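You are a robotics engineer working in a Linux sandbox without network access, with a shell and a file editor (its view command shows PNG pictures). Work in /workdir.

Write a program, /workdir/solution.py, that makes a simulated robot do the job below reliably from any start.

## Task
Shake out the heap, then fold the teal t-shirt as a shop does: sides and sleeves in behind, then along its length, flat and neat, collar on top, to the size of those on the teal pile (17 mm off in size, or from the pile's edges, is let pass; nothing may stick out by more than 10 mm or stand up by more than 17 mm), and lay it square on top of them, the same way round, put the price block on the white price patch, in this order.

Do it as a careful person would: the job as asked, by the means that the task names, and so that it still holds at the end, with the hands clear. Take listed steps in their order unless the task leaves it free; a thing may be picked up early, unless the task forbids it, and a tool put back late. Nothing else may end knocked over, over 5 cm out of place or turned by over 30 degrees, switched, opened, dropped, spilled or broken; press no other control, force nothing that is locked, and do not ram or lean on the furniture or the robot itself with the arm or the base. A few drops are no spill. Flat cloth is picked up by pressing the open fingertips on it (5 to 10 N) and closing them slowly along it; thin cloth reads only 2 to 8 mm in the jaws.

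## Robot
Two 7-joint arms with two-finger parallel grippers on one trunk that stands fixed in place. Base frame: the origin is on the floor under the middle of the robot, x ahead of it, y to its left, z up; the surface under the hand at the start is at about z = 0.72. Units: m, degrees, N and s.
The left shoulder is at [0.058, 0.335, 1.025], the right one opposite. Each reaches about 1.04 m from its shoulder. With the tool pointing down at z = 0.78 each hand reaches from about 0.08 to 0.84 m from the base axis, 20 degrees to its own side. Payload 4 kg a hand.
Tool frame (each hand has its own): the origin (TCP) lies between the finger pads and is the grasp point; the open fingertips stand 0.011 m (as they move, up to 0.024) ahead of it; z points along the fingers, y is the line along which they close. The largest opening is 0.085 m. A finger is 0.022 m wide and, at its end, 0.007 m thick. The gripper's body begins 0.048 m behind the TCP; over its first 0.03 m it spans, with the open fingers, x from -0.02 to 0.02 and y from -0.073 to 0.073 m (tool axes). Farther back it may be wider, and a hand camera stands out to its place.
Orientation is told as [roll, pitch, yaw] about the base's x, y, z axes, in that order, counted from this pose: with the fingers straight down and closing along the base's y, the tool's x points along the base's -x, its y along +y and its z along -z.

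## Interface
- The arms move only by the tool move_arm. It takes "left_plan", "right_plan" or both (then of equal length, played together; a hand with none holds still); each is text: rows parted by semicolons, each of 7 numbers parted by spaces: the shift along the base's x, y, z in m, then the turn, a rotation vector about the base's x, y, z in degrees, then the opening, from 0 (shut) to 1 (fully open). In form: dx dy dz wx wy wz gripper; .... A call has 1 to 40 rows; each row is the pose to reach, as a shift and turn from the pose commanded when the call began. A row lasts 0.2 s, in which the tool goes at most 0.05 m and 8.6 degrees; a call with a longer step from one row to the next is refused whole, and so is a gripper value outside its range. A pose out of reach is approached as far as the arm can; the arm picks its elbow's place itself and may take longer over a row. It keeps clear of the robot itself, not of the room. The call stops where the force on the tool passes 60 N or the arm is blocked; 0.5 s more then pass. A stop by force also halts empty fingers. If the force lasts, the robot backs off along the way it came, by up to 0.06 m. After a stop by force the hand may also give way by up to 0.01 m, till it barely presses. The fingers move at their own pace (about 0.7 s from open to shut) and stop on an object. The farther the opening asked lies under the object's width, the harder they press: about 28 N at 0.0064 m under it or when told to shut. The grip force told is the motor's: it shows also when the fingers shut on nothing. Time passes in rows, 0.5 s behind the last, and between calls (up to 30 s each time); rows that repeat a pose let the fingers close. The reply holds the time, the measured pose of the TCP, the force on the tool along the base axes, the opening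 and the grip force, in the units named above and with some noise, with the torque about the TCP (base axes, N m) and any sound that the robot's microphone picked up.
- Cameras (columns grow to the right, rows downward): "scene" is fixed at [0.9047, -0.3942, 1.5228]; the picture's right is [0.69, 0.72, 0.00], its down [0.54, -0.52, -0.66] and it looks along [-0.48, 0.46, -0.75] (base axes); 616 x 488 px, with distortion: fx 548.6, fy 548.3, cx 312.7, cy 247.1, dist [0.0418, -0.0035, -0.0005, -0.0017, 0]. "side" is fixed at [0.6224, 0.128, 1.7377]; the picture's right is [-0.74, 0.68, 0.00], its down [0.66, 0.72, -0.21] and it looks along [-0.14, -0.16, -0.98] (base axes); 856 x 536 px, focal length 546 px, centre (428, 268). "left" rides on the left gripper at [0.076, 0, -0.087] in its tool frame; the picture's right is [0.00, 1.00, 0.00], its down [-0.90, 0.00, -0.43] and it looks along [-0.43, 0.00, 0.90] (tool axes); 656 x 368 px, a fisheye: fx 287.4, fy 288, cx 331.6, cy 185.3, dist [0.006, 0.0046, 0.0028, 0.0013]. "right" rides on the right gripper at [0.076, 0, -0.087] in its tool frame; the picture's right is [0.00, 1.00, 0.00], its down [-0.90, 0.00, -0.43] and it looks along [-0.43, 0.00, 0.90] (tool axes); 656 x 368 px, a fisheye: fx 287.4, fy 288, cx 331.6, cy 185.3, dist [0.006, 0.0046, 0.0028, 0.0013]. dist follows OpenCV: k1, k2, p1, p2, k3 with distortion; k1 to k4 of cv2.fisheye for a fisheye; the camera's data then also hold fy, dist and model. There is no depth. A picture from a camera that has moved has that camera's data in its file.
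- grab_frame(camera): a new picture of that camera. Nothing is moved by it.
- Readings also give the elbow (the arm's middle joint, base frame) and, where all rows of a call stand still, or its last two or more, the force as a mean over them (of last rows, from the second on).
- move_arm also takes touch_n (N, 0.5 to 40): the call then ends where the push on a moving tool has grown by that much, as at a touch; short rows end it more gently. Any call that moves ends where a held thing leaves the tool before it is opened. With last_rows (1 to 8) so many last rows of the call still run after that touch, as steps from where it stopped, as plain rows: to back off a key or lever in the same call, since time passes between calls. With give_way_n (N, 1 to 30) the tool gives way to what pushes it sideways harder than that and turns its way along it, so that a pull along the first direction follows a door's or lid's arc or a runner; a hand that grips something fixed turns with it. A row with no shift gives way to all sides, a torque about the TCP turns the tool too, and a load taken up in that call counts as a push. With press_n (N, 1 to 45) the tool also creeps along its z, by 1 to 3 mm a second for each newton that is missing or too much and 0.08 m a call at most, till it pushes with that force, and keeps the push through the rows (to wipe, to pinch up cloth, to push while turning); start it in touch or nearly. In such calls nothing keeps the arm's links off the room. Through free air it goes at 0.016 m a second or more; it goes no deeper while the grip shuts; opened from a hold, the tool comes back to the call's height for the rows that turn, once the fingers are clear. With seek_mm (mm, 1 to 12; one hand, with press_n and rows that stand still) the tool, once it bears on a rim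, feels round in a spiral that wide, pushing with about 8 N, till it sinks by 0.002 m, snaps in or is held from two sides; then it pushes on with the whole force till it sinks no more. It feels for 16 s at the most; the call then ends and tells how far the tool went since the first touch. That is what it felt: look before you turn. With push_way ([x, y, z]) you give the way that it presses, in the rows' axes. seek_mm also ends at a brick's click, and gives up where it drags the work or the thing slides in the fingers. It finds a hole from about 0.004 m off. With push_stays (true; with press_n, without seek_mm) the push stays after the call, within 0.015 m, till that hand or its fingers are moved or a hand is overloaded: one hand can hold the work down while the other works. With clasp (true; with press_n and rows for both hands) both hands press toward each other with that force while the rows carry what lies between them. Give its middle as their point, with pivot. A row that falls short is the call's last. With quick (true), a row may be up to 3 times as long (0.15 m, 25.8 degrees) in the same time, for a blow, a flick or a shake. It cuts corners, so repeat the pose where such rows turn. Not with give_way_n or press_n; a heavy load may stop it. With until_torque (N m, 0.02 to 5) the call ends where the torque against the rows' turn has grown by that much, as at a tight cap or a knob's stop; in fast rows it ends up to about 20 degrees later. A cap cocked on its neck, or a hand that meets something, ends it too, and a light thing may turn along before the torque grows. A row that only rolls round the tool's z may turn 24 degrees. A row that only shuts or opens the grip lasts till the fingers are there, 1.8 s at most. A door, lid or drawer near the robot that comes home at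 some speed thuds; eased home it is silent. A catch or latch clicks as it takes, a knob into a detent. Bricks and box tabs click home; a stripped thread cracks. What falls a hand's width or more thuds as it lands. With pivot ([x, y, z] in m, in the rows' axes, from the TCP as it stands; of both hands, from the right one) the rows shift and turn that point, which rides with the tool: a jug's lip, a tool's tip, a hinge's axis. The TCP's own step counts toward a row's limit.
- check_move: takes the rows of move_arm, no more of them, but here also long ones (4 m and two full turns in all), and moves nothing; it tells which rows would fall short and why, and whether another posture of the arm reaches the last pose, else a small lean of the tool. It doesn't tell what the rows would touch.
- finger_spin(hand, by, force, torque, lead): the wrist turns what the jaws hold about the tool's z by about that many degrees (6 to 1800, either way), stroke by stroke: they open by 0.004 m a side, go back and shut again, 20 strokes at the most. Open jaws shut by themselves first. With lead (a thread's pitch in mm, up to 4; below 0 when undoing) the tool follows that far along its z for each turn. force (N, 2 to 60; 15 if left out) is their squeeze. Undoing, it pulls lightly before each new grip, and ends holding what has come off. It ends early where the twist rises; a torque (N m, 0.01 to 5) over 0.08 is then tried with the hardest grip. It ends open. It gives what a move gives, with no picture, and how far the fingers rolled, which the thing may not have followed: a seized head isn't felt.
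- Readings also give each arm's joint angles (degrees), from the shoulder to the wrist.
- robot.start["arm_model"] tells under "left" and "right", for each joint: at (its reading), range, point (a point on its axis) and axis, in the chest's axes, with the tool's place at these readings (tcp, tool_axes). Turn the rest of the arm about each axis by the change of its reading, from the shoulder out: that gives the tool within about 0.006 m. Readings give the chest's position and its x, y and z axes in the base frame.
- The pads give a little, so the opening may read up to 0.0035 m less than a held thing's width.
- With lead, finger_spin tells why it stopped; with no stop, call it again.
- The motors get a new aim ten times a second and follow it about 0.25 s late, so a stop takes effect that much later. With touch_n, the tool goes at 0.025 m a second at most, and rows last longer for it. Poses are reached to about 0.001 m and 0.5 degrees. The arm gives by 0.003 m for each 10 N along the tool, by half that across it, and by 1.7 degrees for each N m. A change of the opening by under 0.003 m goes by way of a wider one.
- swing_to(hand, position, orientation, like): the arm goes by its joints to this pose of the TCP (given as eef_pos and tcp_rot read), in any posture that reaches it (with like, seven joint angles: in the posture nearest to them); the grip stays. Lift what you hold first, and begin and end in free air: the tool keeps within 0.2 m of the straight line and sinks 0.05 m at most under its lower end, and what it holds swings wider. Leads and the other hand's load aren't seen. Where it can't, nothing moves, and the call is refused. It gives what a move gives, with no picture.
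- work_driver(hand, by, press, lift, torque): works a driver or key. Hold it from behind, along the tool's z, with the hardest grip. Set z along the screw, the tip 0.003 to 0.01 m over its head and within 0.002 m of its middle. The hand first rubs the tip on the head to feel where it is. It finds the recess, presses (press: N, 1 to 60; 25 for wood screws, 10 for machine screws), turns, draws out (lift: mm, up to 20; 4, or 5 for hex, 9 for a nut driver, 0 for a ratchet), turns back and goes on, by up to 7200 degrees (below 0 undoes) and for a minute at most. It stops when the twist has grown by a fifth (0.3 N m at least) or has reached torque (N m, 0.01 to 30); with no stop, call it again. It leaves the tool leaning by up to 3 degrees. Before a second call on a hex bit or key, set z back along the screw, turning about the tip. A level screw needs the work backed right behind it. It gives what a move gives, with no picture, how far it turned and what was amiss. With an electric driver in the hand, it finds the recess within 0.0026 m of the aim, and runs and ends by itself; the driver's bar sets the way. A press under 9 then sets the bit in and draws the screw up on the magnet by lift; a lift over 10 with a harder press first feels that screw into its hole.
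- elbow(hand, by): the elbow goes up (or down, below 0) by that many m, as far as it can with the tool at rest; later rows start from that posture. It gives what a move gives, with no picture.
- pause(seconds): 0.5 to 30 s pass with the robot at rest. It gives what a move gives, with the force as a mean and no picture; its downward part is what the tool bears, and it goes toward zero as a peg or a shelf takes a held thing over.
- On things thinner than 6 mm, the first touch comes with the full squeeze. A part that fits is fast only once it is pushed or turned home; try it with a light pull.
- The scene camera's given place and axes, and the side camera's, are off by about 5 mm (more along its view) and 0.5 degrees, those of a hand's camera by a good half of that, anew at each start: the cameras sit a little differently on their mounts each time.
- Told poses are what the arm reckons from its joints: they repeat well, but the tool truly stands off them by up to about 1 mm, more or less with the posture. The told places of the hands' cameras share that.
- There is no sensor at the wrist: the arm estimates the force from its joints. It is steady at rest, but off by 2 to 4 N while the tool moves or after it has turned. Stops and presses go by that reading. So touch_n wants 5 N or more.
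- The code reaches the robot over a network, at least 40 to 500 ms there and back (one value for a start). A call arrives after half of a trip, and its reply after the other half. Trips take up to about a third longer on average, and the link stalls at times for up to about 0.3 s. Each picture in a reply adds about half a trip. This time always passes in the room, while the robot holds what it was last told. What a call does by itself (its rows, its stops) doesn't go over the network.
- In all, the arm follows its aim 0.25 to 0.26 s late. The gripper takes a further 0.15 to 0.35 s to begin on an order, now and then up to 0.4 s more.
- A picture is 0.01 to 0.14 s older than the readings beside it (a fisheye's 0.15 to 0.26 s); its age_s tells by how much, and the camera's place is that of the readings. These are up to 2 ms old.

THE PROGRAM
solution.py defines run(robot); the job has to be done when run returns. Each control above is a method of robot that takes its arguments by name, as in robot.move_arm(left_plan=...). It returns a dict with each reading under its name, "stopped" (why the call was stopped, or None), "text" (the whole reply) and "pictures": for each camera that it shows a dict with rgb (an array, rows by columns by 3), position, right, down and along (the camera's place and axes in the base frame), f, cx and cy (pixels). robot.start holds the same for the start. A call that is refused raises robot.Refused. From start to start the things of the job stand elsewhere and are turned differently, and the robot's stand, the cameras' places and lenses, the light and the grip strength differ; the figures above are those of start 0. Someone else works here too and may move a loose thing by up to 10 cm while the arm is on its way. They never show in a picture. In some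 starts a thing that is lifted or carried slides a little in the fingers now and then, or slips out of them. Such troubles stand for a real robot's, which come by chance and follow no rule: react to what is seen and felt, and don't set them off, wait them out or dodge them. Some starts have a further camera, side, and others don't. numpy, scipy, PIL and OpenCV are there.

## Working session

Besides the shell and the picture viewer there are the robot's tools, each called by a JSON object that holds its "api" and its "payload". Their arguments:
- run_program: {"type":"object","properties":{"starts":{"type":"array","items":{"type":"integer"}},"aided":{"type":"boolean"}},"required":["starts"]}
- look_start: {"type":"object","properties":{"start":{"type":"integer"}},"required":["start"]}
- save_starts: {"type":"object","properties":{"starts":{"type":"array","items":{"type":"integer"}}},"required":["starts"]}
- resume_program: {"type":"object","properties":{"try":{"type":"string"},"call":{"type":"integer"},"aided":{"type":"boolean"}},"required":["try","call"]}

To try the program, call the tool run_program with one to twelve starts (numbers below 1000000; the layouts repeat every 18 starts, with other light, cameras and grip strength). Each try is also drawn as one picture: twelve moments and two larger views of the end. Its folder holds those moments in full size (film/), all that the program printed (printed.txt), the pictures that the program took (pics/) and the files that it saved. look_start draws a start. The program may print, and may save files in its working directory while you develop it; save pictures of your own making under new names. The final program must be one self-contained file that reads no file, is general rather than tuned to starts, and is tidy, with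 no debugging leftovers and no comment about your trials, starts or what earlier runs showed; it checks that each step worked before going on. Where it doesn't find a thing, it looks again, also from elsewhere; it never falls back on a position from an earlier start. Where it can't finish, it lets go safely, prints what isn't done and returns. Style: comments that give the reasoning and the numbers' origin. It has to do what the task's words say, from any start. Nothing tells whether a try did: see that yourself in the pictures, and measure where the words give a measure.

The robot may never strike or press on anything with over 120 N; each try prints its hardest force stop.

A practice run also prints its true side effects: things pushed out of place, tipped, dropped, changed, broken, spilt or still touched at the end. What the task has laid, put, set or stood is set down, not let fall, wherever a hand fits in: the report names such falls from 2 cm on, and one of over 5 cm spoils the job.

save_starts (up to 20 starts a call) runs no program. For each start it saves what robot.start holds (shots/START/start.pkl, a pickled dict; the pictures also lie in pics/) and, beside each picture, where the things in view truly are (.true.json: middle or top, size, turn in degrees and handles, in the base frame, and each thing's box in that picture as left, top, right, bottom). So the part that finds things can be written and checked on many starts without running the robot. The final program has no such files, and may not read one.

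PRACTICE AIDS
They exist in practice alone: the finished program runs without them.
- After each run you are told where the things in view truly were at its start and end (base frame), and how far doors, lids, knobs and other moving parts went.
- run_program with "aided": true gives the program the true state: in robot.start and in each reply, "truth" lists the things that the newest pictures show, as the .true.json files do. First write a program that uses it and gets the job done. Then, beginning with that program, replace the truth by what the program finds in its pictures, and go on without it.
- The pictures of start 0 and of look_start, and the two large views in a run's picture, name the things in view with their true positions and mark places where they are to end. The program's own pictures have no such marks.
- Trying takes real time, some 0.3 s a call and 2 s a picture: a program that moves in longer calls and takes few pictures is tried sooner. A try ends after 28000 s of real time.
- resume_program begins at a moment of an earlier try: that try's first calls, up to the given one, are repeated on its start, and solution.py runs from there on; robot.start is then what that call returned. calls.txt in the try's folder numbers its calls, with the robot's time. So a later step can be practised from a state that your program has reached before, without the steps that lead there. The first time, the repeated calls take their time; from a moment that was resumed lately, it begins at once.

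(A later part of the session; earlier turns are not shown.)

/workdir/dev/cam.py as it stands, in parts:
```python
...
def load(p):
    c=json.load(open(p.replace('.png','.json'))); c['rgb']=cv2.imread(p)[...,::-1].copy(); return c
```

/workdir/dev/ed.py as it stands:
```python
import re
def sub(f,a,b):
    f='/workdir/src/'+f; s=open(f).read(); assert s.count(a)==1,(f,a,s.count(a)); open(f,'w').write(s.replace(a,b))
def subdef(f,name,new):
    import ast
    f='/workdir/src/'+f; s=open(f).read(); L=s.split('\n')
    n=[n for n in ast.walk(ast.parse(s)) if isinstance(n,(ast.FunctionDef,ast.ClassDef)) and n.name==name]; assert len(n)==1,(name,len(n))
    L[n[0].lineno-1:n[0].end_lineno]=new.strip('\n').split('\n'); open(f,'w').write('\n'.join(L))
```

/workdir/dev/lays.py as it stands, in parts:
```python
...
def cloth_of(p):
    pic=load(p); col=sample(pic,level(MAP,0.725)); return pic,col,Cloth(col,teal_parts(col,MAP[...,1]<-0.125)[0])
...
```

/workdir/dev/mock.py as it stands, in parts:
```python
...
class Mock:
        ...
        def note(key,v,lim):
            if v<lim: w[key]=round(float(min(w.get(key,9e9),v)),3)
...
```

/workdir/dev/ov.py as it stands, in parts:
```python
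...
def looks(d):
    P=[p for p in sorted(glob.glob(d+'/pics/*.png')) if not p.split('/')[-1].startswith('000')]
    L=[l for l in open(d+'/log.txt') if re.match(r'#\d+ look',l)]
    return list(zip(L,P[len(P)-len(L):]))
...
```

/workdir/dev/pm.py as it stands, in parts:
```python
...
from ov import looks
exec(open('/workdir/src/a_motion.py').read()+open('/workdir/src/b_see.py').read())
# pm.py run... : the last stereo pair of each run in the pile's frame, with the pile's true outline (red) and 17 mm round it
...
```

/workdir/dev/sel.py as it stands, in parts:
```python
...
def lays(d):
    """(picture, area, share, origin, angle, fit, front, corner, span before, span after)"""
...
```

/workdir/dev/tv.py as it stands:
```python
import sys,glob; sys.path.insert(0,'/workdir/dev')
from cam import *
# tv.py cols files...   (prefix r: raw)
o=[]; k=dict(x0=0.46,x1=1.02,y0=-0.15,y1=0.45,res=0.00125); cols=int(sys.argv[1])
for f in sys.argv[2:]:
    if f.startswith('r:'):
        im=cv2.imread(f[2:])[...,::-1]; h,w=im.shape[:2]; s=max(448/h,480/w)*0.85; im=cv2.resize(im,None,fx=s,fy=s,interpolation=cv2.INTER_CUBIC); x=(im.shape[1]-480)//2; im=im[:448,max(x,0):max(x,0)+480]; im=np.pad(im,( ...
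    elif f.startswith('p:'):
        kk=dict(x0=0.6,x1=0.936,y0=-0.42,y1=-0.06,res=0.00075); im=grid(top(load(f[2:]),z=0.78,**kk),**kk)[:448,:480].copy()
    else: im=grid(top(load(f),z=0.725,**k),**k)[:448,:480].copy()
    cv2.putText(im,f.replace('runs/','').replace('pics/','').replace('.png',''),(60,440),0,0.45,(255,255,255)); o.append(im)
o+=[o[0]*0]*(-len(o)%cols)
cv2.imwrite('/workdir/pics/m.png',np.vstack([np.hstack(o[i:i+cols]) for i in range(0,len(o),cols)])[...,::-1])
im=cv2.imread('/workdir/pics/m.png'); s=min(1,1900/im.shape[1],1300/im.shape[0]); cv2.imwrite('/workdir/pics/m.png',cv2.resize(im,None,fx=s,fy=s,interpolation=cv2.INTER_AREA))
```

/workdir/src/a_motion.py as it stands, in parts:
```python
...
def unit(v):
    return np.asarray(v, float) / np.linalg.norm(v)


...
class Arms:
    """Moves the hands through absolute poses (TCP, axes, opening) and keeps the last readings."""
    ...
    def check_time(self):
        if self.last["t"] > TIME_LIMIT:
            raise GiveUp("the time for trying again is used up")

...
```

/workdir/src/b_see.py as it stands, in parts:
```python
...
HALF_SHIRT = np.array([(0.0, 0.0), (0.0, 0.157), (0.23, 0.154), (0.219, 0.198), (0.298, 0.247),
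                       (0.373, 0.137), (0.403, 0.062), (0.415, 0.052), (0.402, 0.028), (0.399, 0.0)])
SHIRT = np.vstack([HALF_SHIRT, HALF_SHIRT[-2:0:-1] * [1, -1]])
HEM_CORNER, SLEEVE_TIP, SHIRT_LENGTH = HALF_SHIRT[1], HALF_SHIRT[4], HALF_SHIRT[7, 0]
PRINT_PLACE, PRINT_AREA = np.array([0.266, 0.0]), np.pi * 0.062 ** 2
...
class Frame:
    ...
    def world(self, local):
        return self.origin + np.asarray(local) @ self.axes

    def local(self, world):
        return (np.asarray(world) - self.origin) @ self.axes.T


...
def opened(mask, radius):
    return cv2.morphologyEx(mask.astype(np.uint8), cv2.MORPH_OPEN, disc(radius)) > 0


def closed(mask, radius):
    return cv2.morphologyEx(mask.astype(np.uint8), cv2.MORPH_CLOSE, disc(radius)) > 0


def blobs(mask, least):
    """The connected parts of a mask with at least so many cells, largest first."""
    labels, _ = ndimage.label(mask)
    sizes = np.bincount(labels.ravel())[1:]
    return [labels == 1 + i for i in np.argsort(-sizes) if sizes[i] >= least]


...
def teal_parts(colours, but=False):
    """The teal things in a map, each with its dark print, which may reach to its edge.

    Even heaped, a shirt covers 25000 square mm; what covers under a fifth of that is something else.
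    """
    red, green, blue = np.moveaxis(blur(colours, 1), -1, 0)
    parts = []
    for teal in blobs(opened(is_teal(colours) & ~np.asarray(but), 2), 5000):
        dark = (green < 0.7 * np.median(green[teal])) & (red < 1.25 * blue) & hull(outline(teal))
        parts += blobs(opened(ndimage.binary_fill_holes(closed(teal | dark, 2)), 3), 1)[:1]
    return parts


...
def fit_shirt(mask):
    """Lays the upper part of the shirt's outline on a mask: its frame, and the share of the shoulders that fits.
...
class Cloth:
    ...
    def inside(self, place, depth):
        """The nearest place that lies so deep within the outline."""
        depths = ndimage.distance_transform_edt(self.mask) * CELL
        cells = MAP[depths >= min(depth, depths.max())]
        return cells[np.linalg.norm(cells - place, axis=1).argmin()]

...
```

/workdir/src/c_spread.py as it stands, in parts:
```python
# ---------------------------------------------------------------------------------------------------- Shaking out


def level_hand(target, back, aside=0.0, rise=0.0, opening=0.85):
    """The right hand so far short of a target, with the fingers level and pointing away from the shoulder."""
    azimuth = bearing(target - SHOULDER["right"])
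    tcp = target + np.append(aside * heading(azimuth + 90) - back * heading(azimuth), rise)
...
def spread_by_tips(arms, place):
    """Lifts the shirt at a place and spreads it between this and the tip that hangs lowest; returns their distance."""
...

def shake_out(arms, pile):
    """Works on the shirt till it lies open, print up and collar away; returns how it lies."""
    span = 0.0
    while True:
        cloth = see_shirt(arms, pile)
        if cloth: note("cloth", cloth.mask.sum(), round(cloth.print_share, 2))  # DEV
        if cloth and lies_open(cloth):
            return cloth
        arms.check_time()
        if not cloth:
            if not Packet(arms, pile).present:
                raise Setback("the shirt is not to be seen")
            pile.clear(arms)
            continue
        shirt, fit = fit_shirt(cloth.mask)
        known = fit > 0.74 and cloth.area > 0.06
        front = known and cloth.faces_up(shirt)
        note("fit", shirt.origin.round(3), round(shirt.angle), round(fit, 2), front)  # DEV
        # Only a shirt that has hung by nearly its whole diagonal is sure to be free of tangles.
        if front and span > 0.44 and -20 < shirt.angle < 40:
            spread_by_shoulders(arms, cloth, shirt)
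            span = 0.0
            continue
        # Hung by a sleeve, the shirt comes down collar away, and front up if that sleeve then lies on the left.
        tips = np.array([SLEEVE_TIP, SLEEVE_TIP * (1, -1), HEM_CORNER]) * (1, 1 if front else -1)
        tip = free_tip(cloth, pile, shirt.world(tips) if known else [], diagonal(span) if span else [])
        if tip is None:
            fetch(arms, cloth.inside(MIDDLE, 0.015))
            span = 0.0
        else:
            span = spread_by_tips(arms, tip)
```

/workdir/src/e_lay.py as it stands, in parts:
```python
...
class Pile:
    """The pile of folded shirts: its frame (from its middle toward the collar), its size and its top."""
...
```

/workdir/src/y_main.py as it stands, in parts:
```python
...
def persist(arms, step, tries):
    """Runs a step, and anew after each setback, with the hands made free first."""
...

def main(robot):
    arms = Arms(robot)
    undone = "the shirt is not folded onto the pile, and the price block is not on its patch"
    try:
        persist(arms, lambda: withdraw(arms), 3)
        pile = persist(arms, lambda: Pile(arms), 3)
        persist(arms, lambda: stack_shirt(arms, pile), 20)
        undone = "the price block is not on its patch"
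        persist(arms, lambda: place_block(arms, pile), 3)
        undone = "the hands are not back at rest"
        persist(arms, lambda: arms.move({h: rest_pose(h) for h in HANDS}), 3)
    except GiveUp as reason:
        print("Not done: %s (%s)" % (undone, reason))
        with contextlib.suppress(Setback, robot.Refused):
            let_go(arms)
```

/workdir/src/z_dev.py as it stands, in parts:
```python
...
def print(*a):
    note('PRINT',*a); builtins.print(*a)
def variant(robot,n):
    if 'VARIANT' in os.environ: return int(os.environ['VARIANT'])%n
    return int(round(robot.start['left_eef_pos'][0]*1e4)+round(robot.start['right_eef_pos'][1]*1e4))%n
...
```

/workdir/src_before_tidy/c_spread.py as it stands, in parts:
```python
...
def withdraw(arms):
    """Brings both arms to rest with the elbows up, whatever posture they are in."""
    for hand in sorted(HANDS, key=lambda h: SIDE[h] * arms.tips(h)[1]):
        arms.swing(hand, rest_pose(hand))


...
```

View /workdir/pics/m.png

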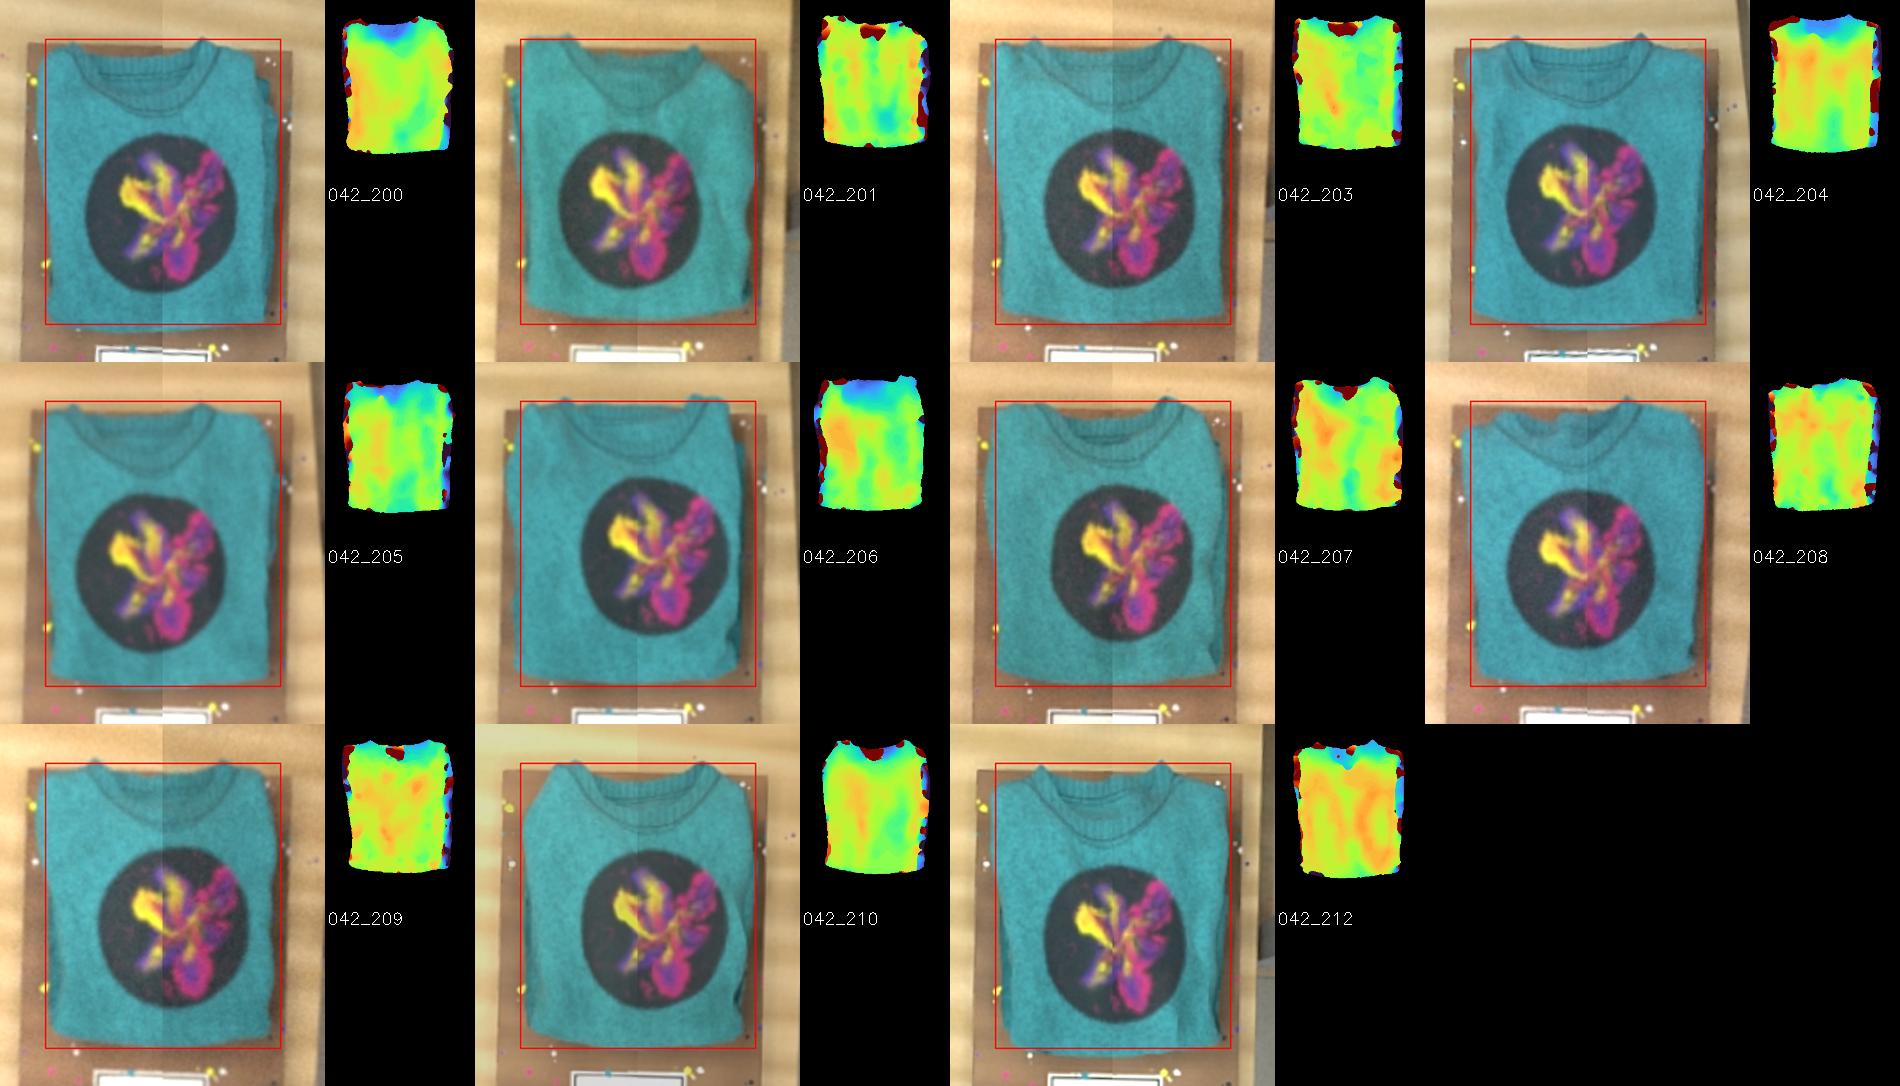

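```bash
cd /workdir; cat dev/lays.py | head -30; cat dev/ov.py | head -20; python3 - <<'E' > /tmp/l.txt
import sys; sys.path.insert(0,'dev')
from ov import looks
for d in ['runs/042_start201','runs/042_start202','runs/041_start54']:
    L=[p for l,p in looks(d) if 'shake_out/see_shirt/look' in l or l.split()[3].endswith('shake_out/see_shirt')]
    print(*L[{'1':2,'2':1,'4':1}[d[-1]]:][:{'1':8,'2':10,'4':6}[d[-1]]])
E
cat /tmp/l.txt | wc -w; python3 dev/tv.py 6 $(cat /tmp/l.txt)
```

```text
import sys,glob,re,pickle,os; sys.path.insert(0,'/workdir/dev')
from cam import load
from ov import looks
exec(''.join(open(f).read() for f in sorted(glob.glob('/workdir/src/[a-f]_*.py'))))
D=pickle.load(open('/tmp/lays.pkl','rb')) if os.path.exists('/tmp/lays.pkl') else {}
def cloth_of(p):
    pic=load(p); col=sample(pic,level(MAP,0.725)); return pic,col,Cloth(col,teal_parts(col,MAP[...,1]<-0.125)[0])
if __name__=='__main__':
  for a in sys.argv[1:]:
    for d in sorted(glob.glob('runs/'+a+'*')):
        T=open(d+'/log.txt').read()
        for l,p in looks(d):
            if p in D or 'see_shirt' not in l or "'neck'" not in l: continue
            prev=T[:T.index(l)].split('\n')[-4]
            if 'lay_diag' not in prev: continue
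            pic,col,c=cloth_of(p); fr,fit=fit_shirt(c.mask); t=eval(l[l.index('('):])
            D[p]=dict(o=fr.origin,a=fr.angle,fit=fit,area=c.area,share=c.print_share,own=fr.local(np.array(t[0])[:,:2]),neck=fr.local(t[2][:2]))
  pickle.dump(D,open('/tmp/lays.pkl','wb'))
  for p,v in D.items(): print(p[5:-9],round(v['a']),round(v['fit'],2),round(v['area'],3),round(v['share'],2),'neck',(v['neck']*1000).round(),'OK ' if np.linalg.norm(v['neck']-(0.4,0))<0.03 else 'bad','up' if v['own'][3,1]>v['own'][2,1] else 'down')
import sys,glob,re,json,subprocess
# ov.py run_start [filter] : pictures in the order of the looks in the log
def looks(d):
    P=[p for p in sorted(glob.glob(d+'/pics/*.png')) if not p.split('/')[-1].startswith('000')]
    L=[l for l in open(d+'/log.txt') if re.match(r'#\d+ look',l)]
    return list(zip(L,P[len(P)-len(L):]))
if __name__=='__main__':
    f=sys.argv[1]
    for n in sys.argv[2:]:
        n,_,sl=n.partition(':')
        for d in sorted(glob.glob('runs/'+n),key=lambda s:int(s.split('start')[1])):
            P=[p for l,p in looks(d) if re.search(f,l.split('(')[0])]
            if sl:
                try: P=eval('P[%s]'%sl)
                except IndexError: P=[]
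            print(*([P] if isinstance(P,str) else P))
24
```

View /workdir/pics/m.png

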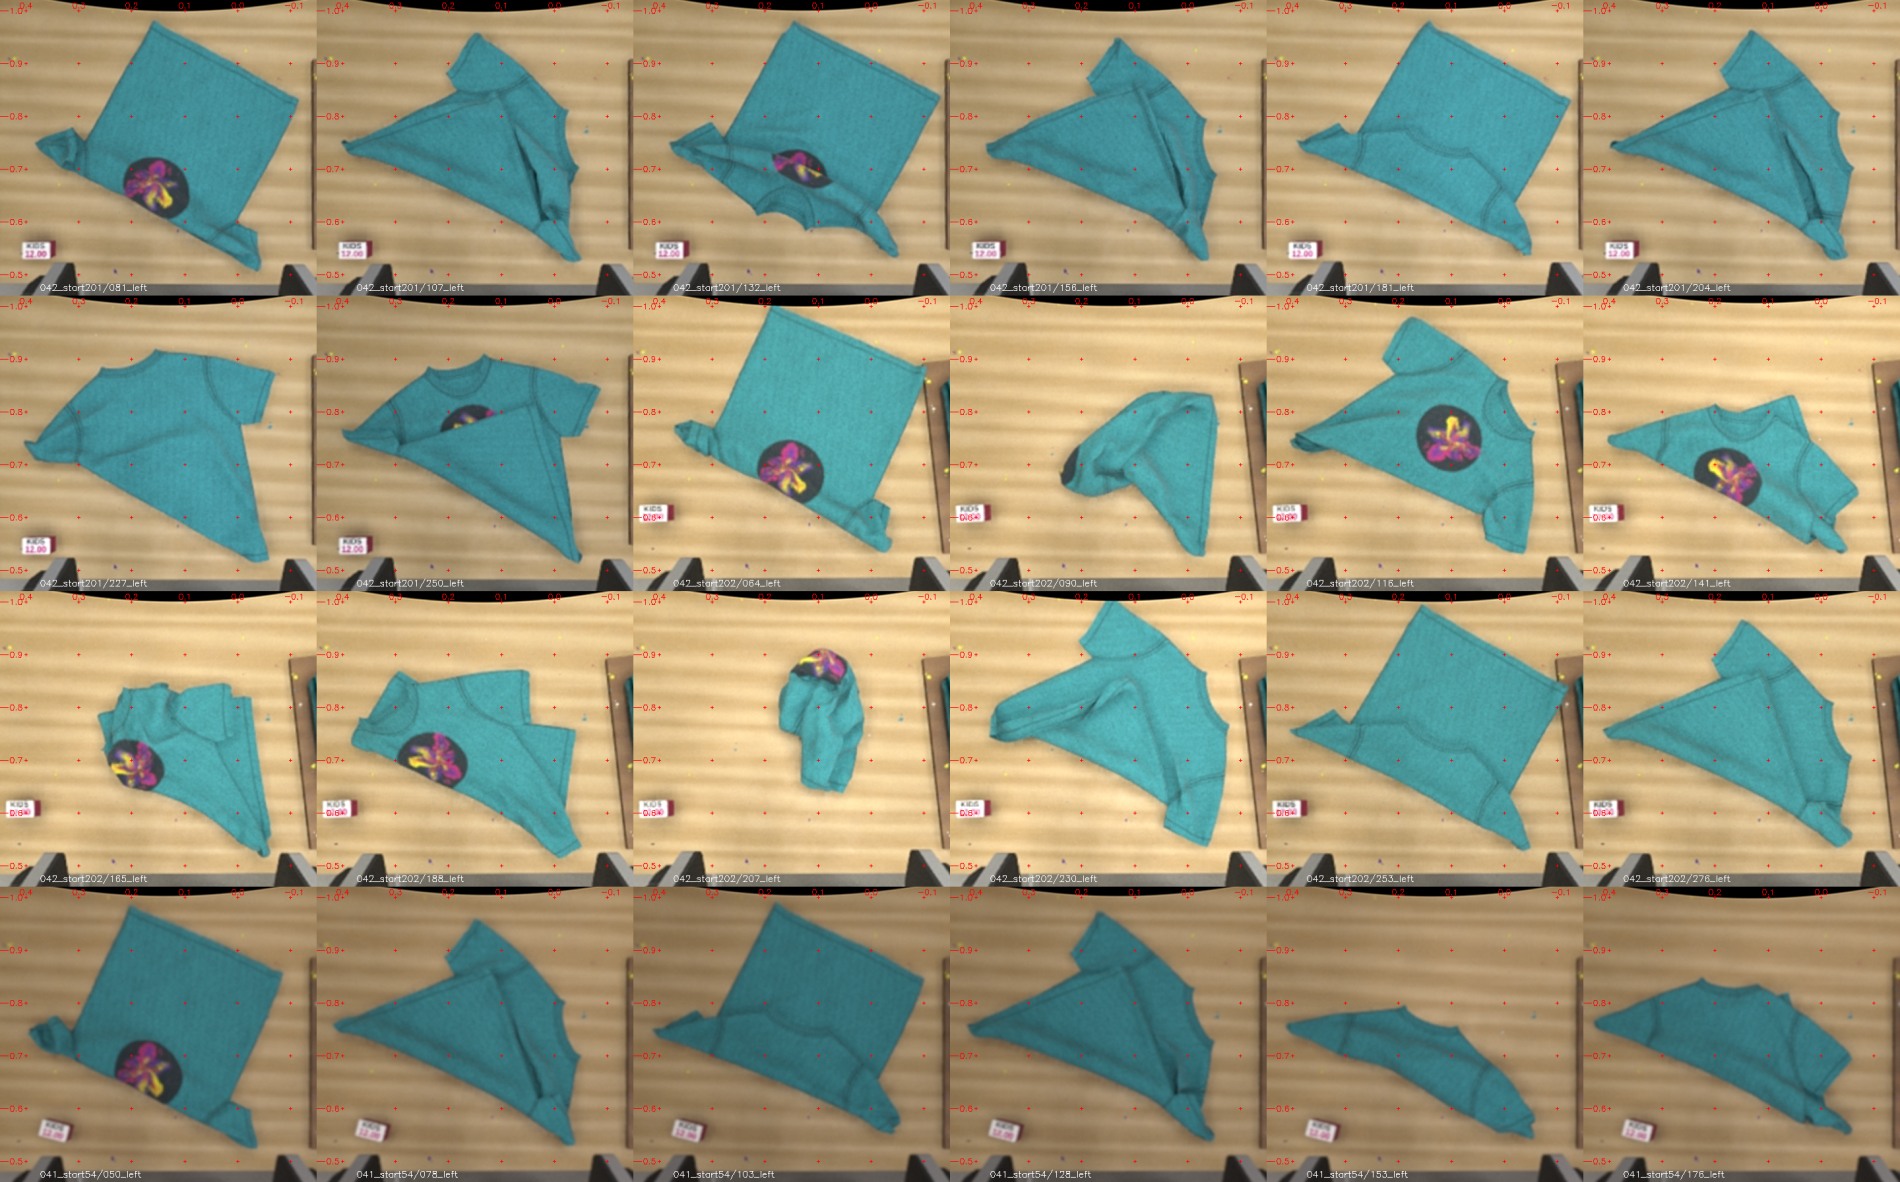

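```bash
cd /workdir; cat > dev/mk.py <<'E'
import sys; sys.path.insert(0,'/workdir/dev')
from lays import *
o=[]
for p in sys.argv[1:]:
    pic,col,c=cloth_of(p); im=np.clip(col,0,255).astype(np.uint8).copy()
    cs,_=cv2.findContours(c.mask.astype(np.uint8),cv2.RETR_EXTERNAL,cv2.CHAIN_APPROX_NONE); cv2.drawContours(im,cs,-1,(255,255,255),1)
    fr,fit=fit_shirt(c.mask); print(p,round(c.area,3),round(c.print_share,2),round(fr.angle),round(fit,2))
    o.append(im[90:630,320:870][::-1,::-1,::-1])
o+=[o[0]*0]*(-len(o)%4)
im=np.vstack([np.hstack(o[i:i+4]) for i in range(0,len(o),4)]); cv2.imwrite('/workdir/pics/m.png',cv2.resize(im,None,fx=0.8,fy=0.8,interpolation=cv2.INTER_AREA))
E
python3 dev/mk.py runs/042_start202/pics/{064,141,188}_left.png runs/042_start201/pics/081_left.png
```

```text
runs/042_start202/pics/064_left.png 0.108 0.49 -107 0.46
runs/042_start202/pics/141_left.png 0.061 0.4 125 0.56
runs/042_start202/pics/188_left.png 0.078 0.4 126 0.7
runs/042_start201/pics/081_left.png 0.111 0.81 145 0.42
```

View /workdir/pics/m.png

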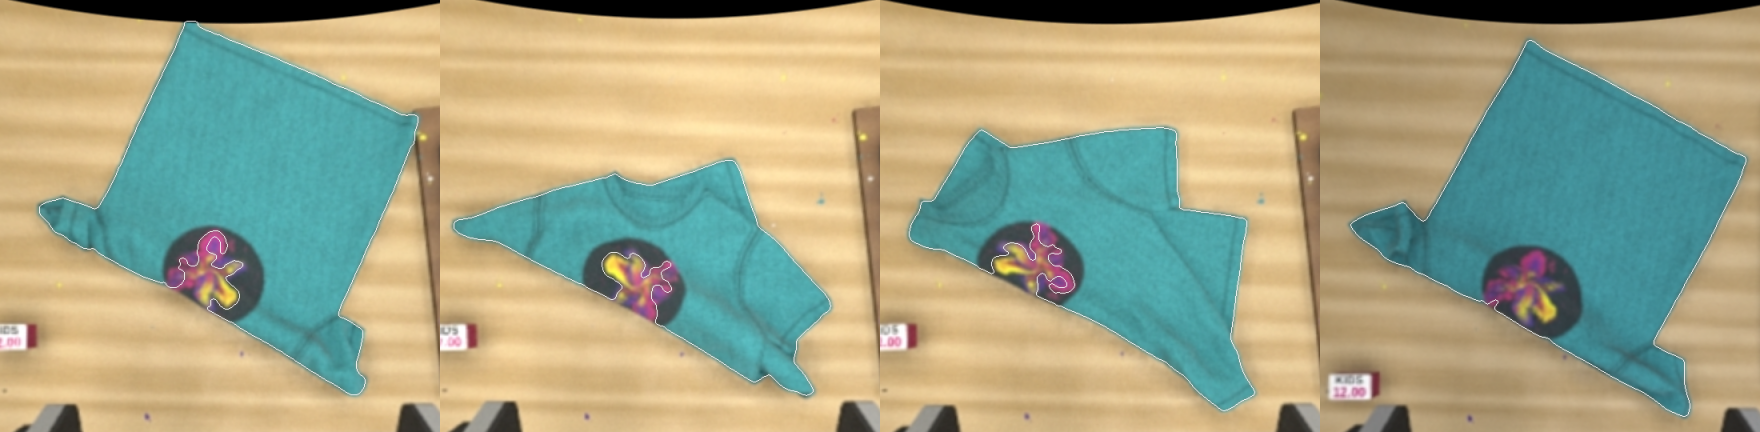

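```bash
cd /workdir; rm -rf src_041; cp -r src src_041; cd dev; python3 - <<'E'
from ed import *
sub('b_see.py','''        parts += blobs(opened(ndimage.binary_fill_holes(closed(teal | dark, 2)), 3), 1)[:1]
''','''        # The print's bright petals, up to 40 mm wide, are bridged; thin shadows are not.
        ink = closed(opened(dark & ~teal, 3), 25)
        parts += blobs(opened(ndimage.binary_fill_holes(closed(teal | dark | ink, 2)), 3), 1)[:1]
''')
E
cd ..; python3 dev/mk.py runs/042_start202/pics/{064,141,188}_left.png runs/042_start201/pics/081_left.png
cat > /tmp/reg.py <<'E'
import sys,glob; sys.path.insert(0,'/workdir/dev')
from cam import load
from ov import looks
from multiprocessing import Pool
A={};B={}
for g,s in ((A,'src_041'),(B,'src')): exec(''.join(open(f).read() for f in sorted(glob.glob('/workdir/%s/[a-b]_*.py'%s))),g)
def f(p):
    col=A['sample'](load(p),A['level'](A['MAP'],0.735)); a,b=A['teal_parts'](col),B['teal_parts'](col)
    return p,len(a)-len(b),sum(int((x^y).sum()) for x,y in zip(a,b))
P=[p for d in glob.glob('runs/04[12]_*') for l,p in looks(d) if 'see_shirt' in l or 'stereo_pair' in l]
with Pool(8) as pool: R=pool.map(f,P)
print(len(R)); [print(r) for r in R if r[1] or r[2]>60]
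E
timeout 550 python3 /tmp/reg.py
```

```text
runs/042_start202/pics/064_left.png 0.111 0.81 -108 0.46
runs/042_start202/pics/141_left.png 0.065 0.71 -23 0.69
runs/042_start202/pics/188_left.png 0.082 0.72 -2 0.48
runs/042_start201/pics/081_left.png 0.111 0.81 145 0.44
537
('runs/042_start200/pics/214_right.png', 0, 2138)
('runs/042_start200/pics/217_right.png', 0, 2678)
('runs/042_start200/pics/220_left.png', 0, 617)
('runs/042_start200/pics/223_right.png', 0, 2132)
('runs/042_start200/pics/226_right.png', 0, 2597)
('runs/041_start54/pics/050_left.png', 0, 3860)
('runs/042_start203/pics/168_right.png', 0, 4273)
('runs/042_start203/pics/171_right.png', 0, 4329)
('runs/042_start203/pics/174_left.png', 0, 746)
('runs/042_start203/pics/178_right.png', 0, 4277)
('runs/042_start203/pics/181_right.png', 0, 4302)
('runs/042_start212/pics/042_left.png', 0, 285)
('runs/042_start208/pics/208_right.png', 0, 4560)
('runs/042_start208/pics/211_right.png', 0, 573)
('runs/042_start208/pics/214_left.png', 0, 2334)
('runs/042_start208/pics/217_right.png', 0, 4209)
('runs/042_start208/pics/220_right.png', 0, 786)
('runs/042_start201/pics/081_left.png', 0, 63)
('runs/042_start201/pics/360_right.png', 0, 823)
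('runs/042_start201/pics/363_right.png', 0, 379)
('runs/042_start201/pics/366_left.png', 0, 340)
('runs/042_start201/pics/369_right.png', 0, 816)
('runs/042_start201/pics/372_right.png', 0, 376)
('runs/042_start210/pics/218_left.png', 0, 859)
('runs/041_start41/pics/160_left.png', 0, 3273)
('runs/041_start41/pics/184_left.png', 0, 284)
('runs/041_start41/pics/208_left.png', 0, 698)
('runs/041_start41/pics/277_left.png', 0, 253)
('runs/041_start50/pics/128_left.png', 0, 290)
('runs/042_start205/pics/206_right.png', 0, 333)
('runs/042_start205/pics/210_right.png', 0, 668)
('runs/042_start205/pics/213_left.png', 0, 2314)
('runs/042_start205/pics/216_right.png', 0, 329)
('runs/042_start205/pics/219_right.png', 0, 638)
('runs/042_start204/pics/231_left.png', 0, 2635)
('runs/042_start209/pics/170_right.png', 0, 2921)
('runs/042_start209/pics/173_right.png', 0, 3641)
('runs/042_start209/pics/176_left.png', 0, 964)
('runs/042_start209/pics/179_right.png', 0, 2957)
('runs/042_start209/pics/182_right.png', 0, 3615)
('runs/042_start202/pics/064_left.png', 0, 3842)
('runs/042_start202/pics/141_left.png', 0, 3620)
('runs/042_start202/pics/165_left.png', 0, 1772)
('runs/042_start202/pics/188_left.png', 0, 3964)
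('runs/042_start202/pics/207_left.png', 0, 158)
('runs/042_start207/pics/221_right.png', 0, 2527)
('runs/042_start207/pics/224_right.png', 0, 3030)
('runs/042_start207/pics/227_left.png', 0, 1299)
('runs/042_start207/pics/230_right.png', 0, 2523)
('runs/042_start207/pics/233_right.png', 0, 3053)
```

View /workdir/pics/m.png

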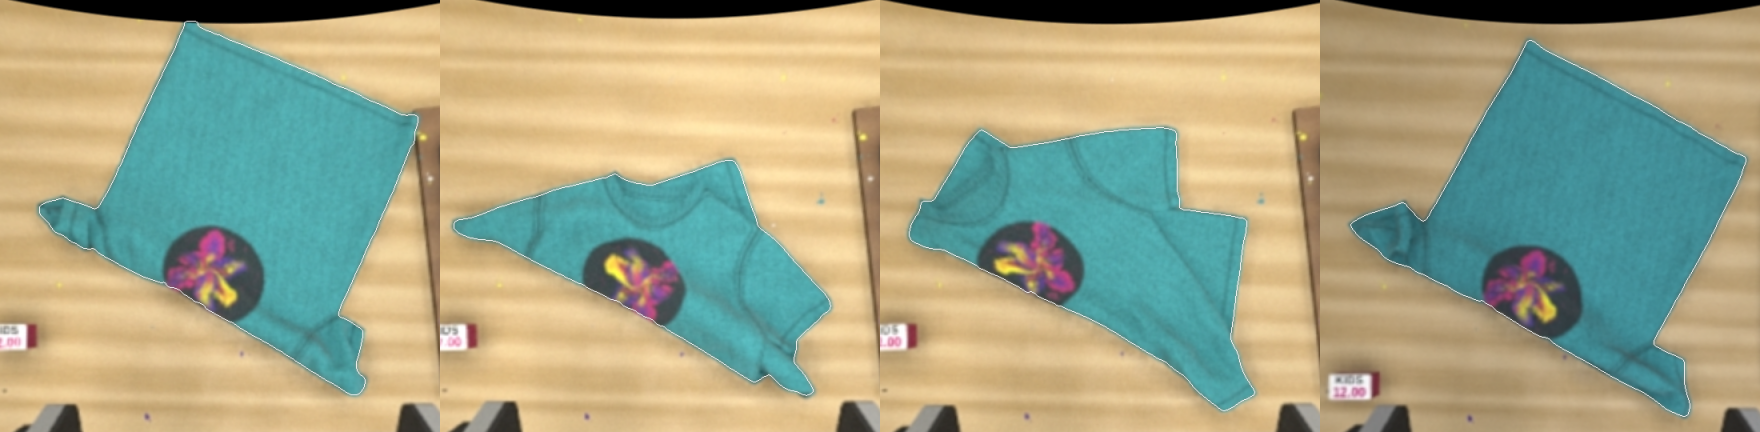

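```bash
cd /workdir/dev; python3 - <<'E'
from ed import *
sub('b_see.py','HEM_CORNER, SLEEVE_TIP, SHIRT_LENGTH = HALF_SHIRT[1], HALF_SHIRT[4], HALF_SHIRT[7, 0]','HEM_CORNER, SLEEVE_TIP, SLEEVE_HEAD = HALF_SHIRT[[1, 4, 5]]\nSHIRT_LENGTH = HALF_SHIRT[:, 0].max()')
sub('c_spread.py','''def shake_out(arms, pile):''','''def up_the_sleeve(cloth, shirt, corner):
    """Moves a pinch at a sleeve's tip 40 mm toward the shoulder; any other stays where it is.

    From the very tip, the other sleeve is about as far as the opposite corner of the hem, and either may hang
    lowest. From there, the hem's corner is 28 mm farther.
    """
    mirror = (1, np.sign(shirt.local(corner)[1]))
    tip, head = shirt.world([SLEEVE_TIP * mirror, SLEEVE_HEAD * mirror])
    return cloth.inside(corner + SHIFT * unit(head - tip), 0.012) if np.linalg.norm(corner - tip) < 0.06 else corner


def shake_out(arms, pile):''')
sub('c_spread.py','span = spread_by_tips(arms, tip)\n','span = spread_by_tips(arms, up_the_sleeve(cloth, shirt, tip) if known else tip)\n')
s=open('../src/y_main.py').read()
s=s[:s.index('def main(robot)')]
s+='''
def cycle(arms,pile):
    k=variant(arms.robot,2)
    while True:
        cloth=shake_out(arms,pile); arms.check_time(); k+=1
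        body,_=cloth.body(); note('FORCE')
        spread_by_tips(arms,cloth.inside(body.world((-0.02,0.17*(-1)**k)),0.008))
def main(robot):
    global TIME_LIMIT, SHIFT
    TIME_LIMIT = 540
    arms = Arms(robot)
    v=variant(robot,3); SHIFT=(0.025,0.04,0.055)[v]; note('variant',SHIFT)
    try:
        persist(arms, lambda: withdraw(arms), 3)
        pile = persist(arms, lambda: Pile(arms), 3)
        persist(arms, lambda: cycle(arms, pile), 20)
    except GiveUp as reason: pass
'''
open('x_shift.py','w').write(s)
E
cd ..; dev/exp.sh dev/x_shift.py; python3 - <<'E'
import sys; sys.path.insert(0,'/workdir/dev')
import lays
from lays import *
lays.SHIFT=0.04
for p,t in (('runs/042_start201/pics/107_left.png',(0.95,0.15)),('runs/042_start201/pics/156_left.png',(0.94,0.134)),('runs/042_start201/pics/227_left.png',(0.868,-0.062)),('runs/042_start202/pics/230_left.png',(0.99,0.15)),('runs/042_start202/pics/116_left.png',(0.97,0.178))):
    pic,col,c=cloth_of(p); fr,fit=fit_shirt(c.mask); q=up_the_sleeve(c,fr,np.array(t)); print(round(fit,2),fr.local(t).round(3),q,fr.local(q).round(3))
E
VARIANT=1 python3 dev/mock.py 3 /workdir/dev/patch.py 2>&1 | cut -c1-160 | tail -8
```

```text
0.63 [0.293 0.238] [0.923 0.12 ] [0.314 0.203]
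0.8 [0.293 0.239] [0.909 0.108] [0.31  0.203]
0.99 [ 0.298 -0.241] [ 0.874 -0.021] [ 0.316 -0.204]
1.0 [0.294 0.236] [0.969 0.116] [0.317 0.204]
1.0 [0.299 0.235] [0.95  0.143] [0.321 0.201]
    persist(arms, lambda: cycle(arms, pile), 20)
                          ~~~~~^^^^^^^^^^^^
  File "solution.py", line 1279, in cycle
    cloth=shake_out(arms,pile); arms.check_time(); k+=1
  File "solution.py", line 803, in shake_out
    cloth = see_shirt(arms, pile)
  File "<string>", line 7, in see_shirt
StopIteration
```

```bash
cd /workdir/dev; python3 - <<'E'
from ed import *
sub('c_spread.py','''    return cloth.inside(corner + SHIFT * unit(head - tip), 0.012) if np.linalg.norm(corner - tip) < 0.06 else corner
''','''    if cloth.area < HEAP_AREA or np.linalg.norm(corner - tip) > 0.05:
        return corner
    note("sleeve", shirt.local(corner).round(3))  # DEV
    return cloth.inside(corner + SHIFT * unit(head - tip), 0.012)
''')
sub('c_spread.py','up_the_sleeve(cloth, shirt, tip) if known else tip)','up_the_sleeve(cloth, shirt, tip))')
sub('c_spread.py','cloth.area > 0.06','cloth.area > HEAP_AREA')
sub('c_spread.py','''- Shaking out

''','''- Shaking out

# Under two fifths of the flat shirt's 0.15 square m it is a heap, whose outline tells nothing of its parts.
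HEAP_AREA = 0.06

''')
E
cd ..; head -8 src/c_spread.py; dev/exp.sh dev/x_shift.py; VARIANT=1 python3 dev/mock.py 3 /workdir/dev/patch.py 2>&1 | cut -c1-160 | tail -3; tail -3 log.txt | cut -c1-100
```

```text
# ---------------------------------------------------------------------------------------------------- Shaking out

# Under two fifths of the flat shirt's 0.15 square m it is a heap, whose outline tells nothing of its parts.
HEAP_AREA = 0.06


def level_hand(target, back, aside=0.0, rise=0.0, opening=0.85):
    """The right hand so far short of a target, with the fingers level and pointing away from the shoulder."""
    cloth = see_shirt(arms, pile)
  File "<string>", line 7, in see_shirt
StopIterationtail: cannot open 'log.txt' for reading: No such file or directory
```

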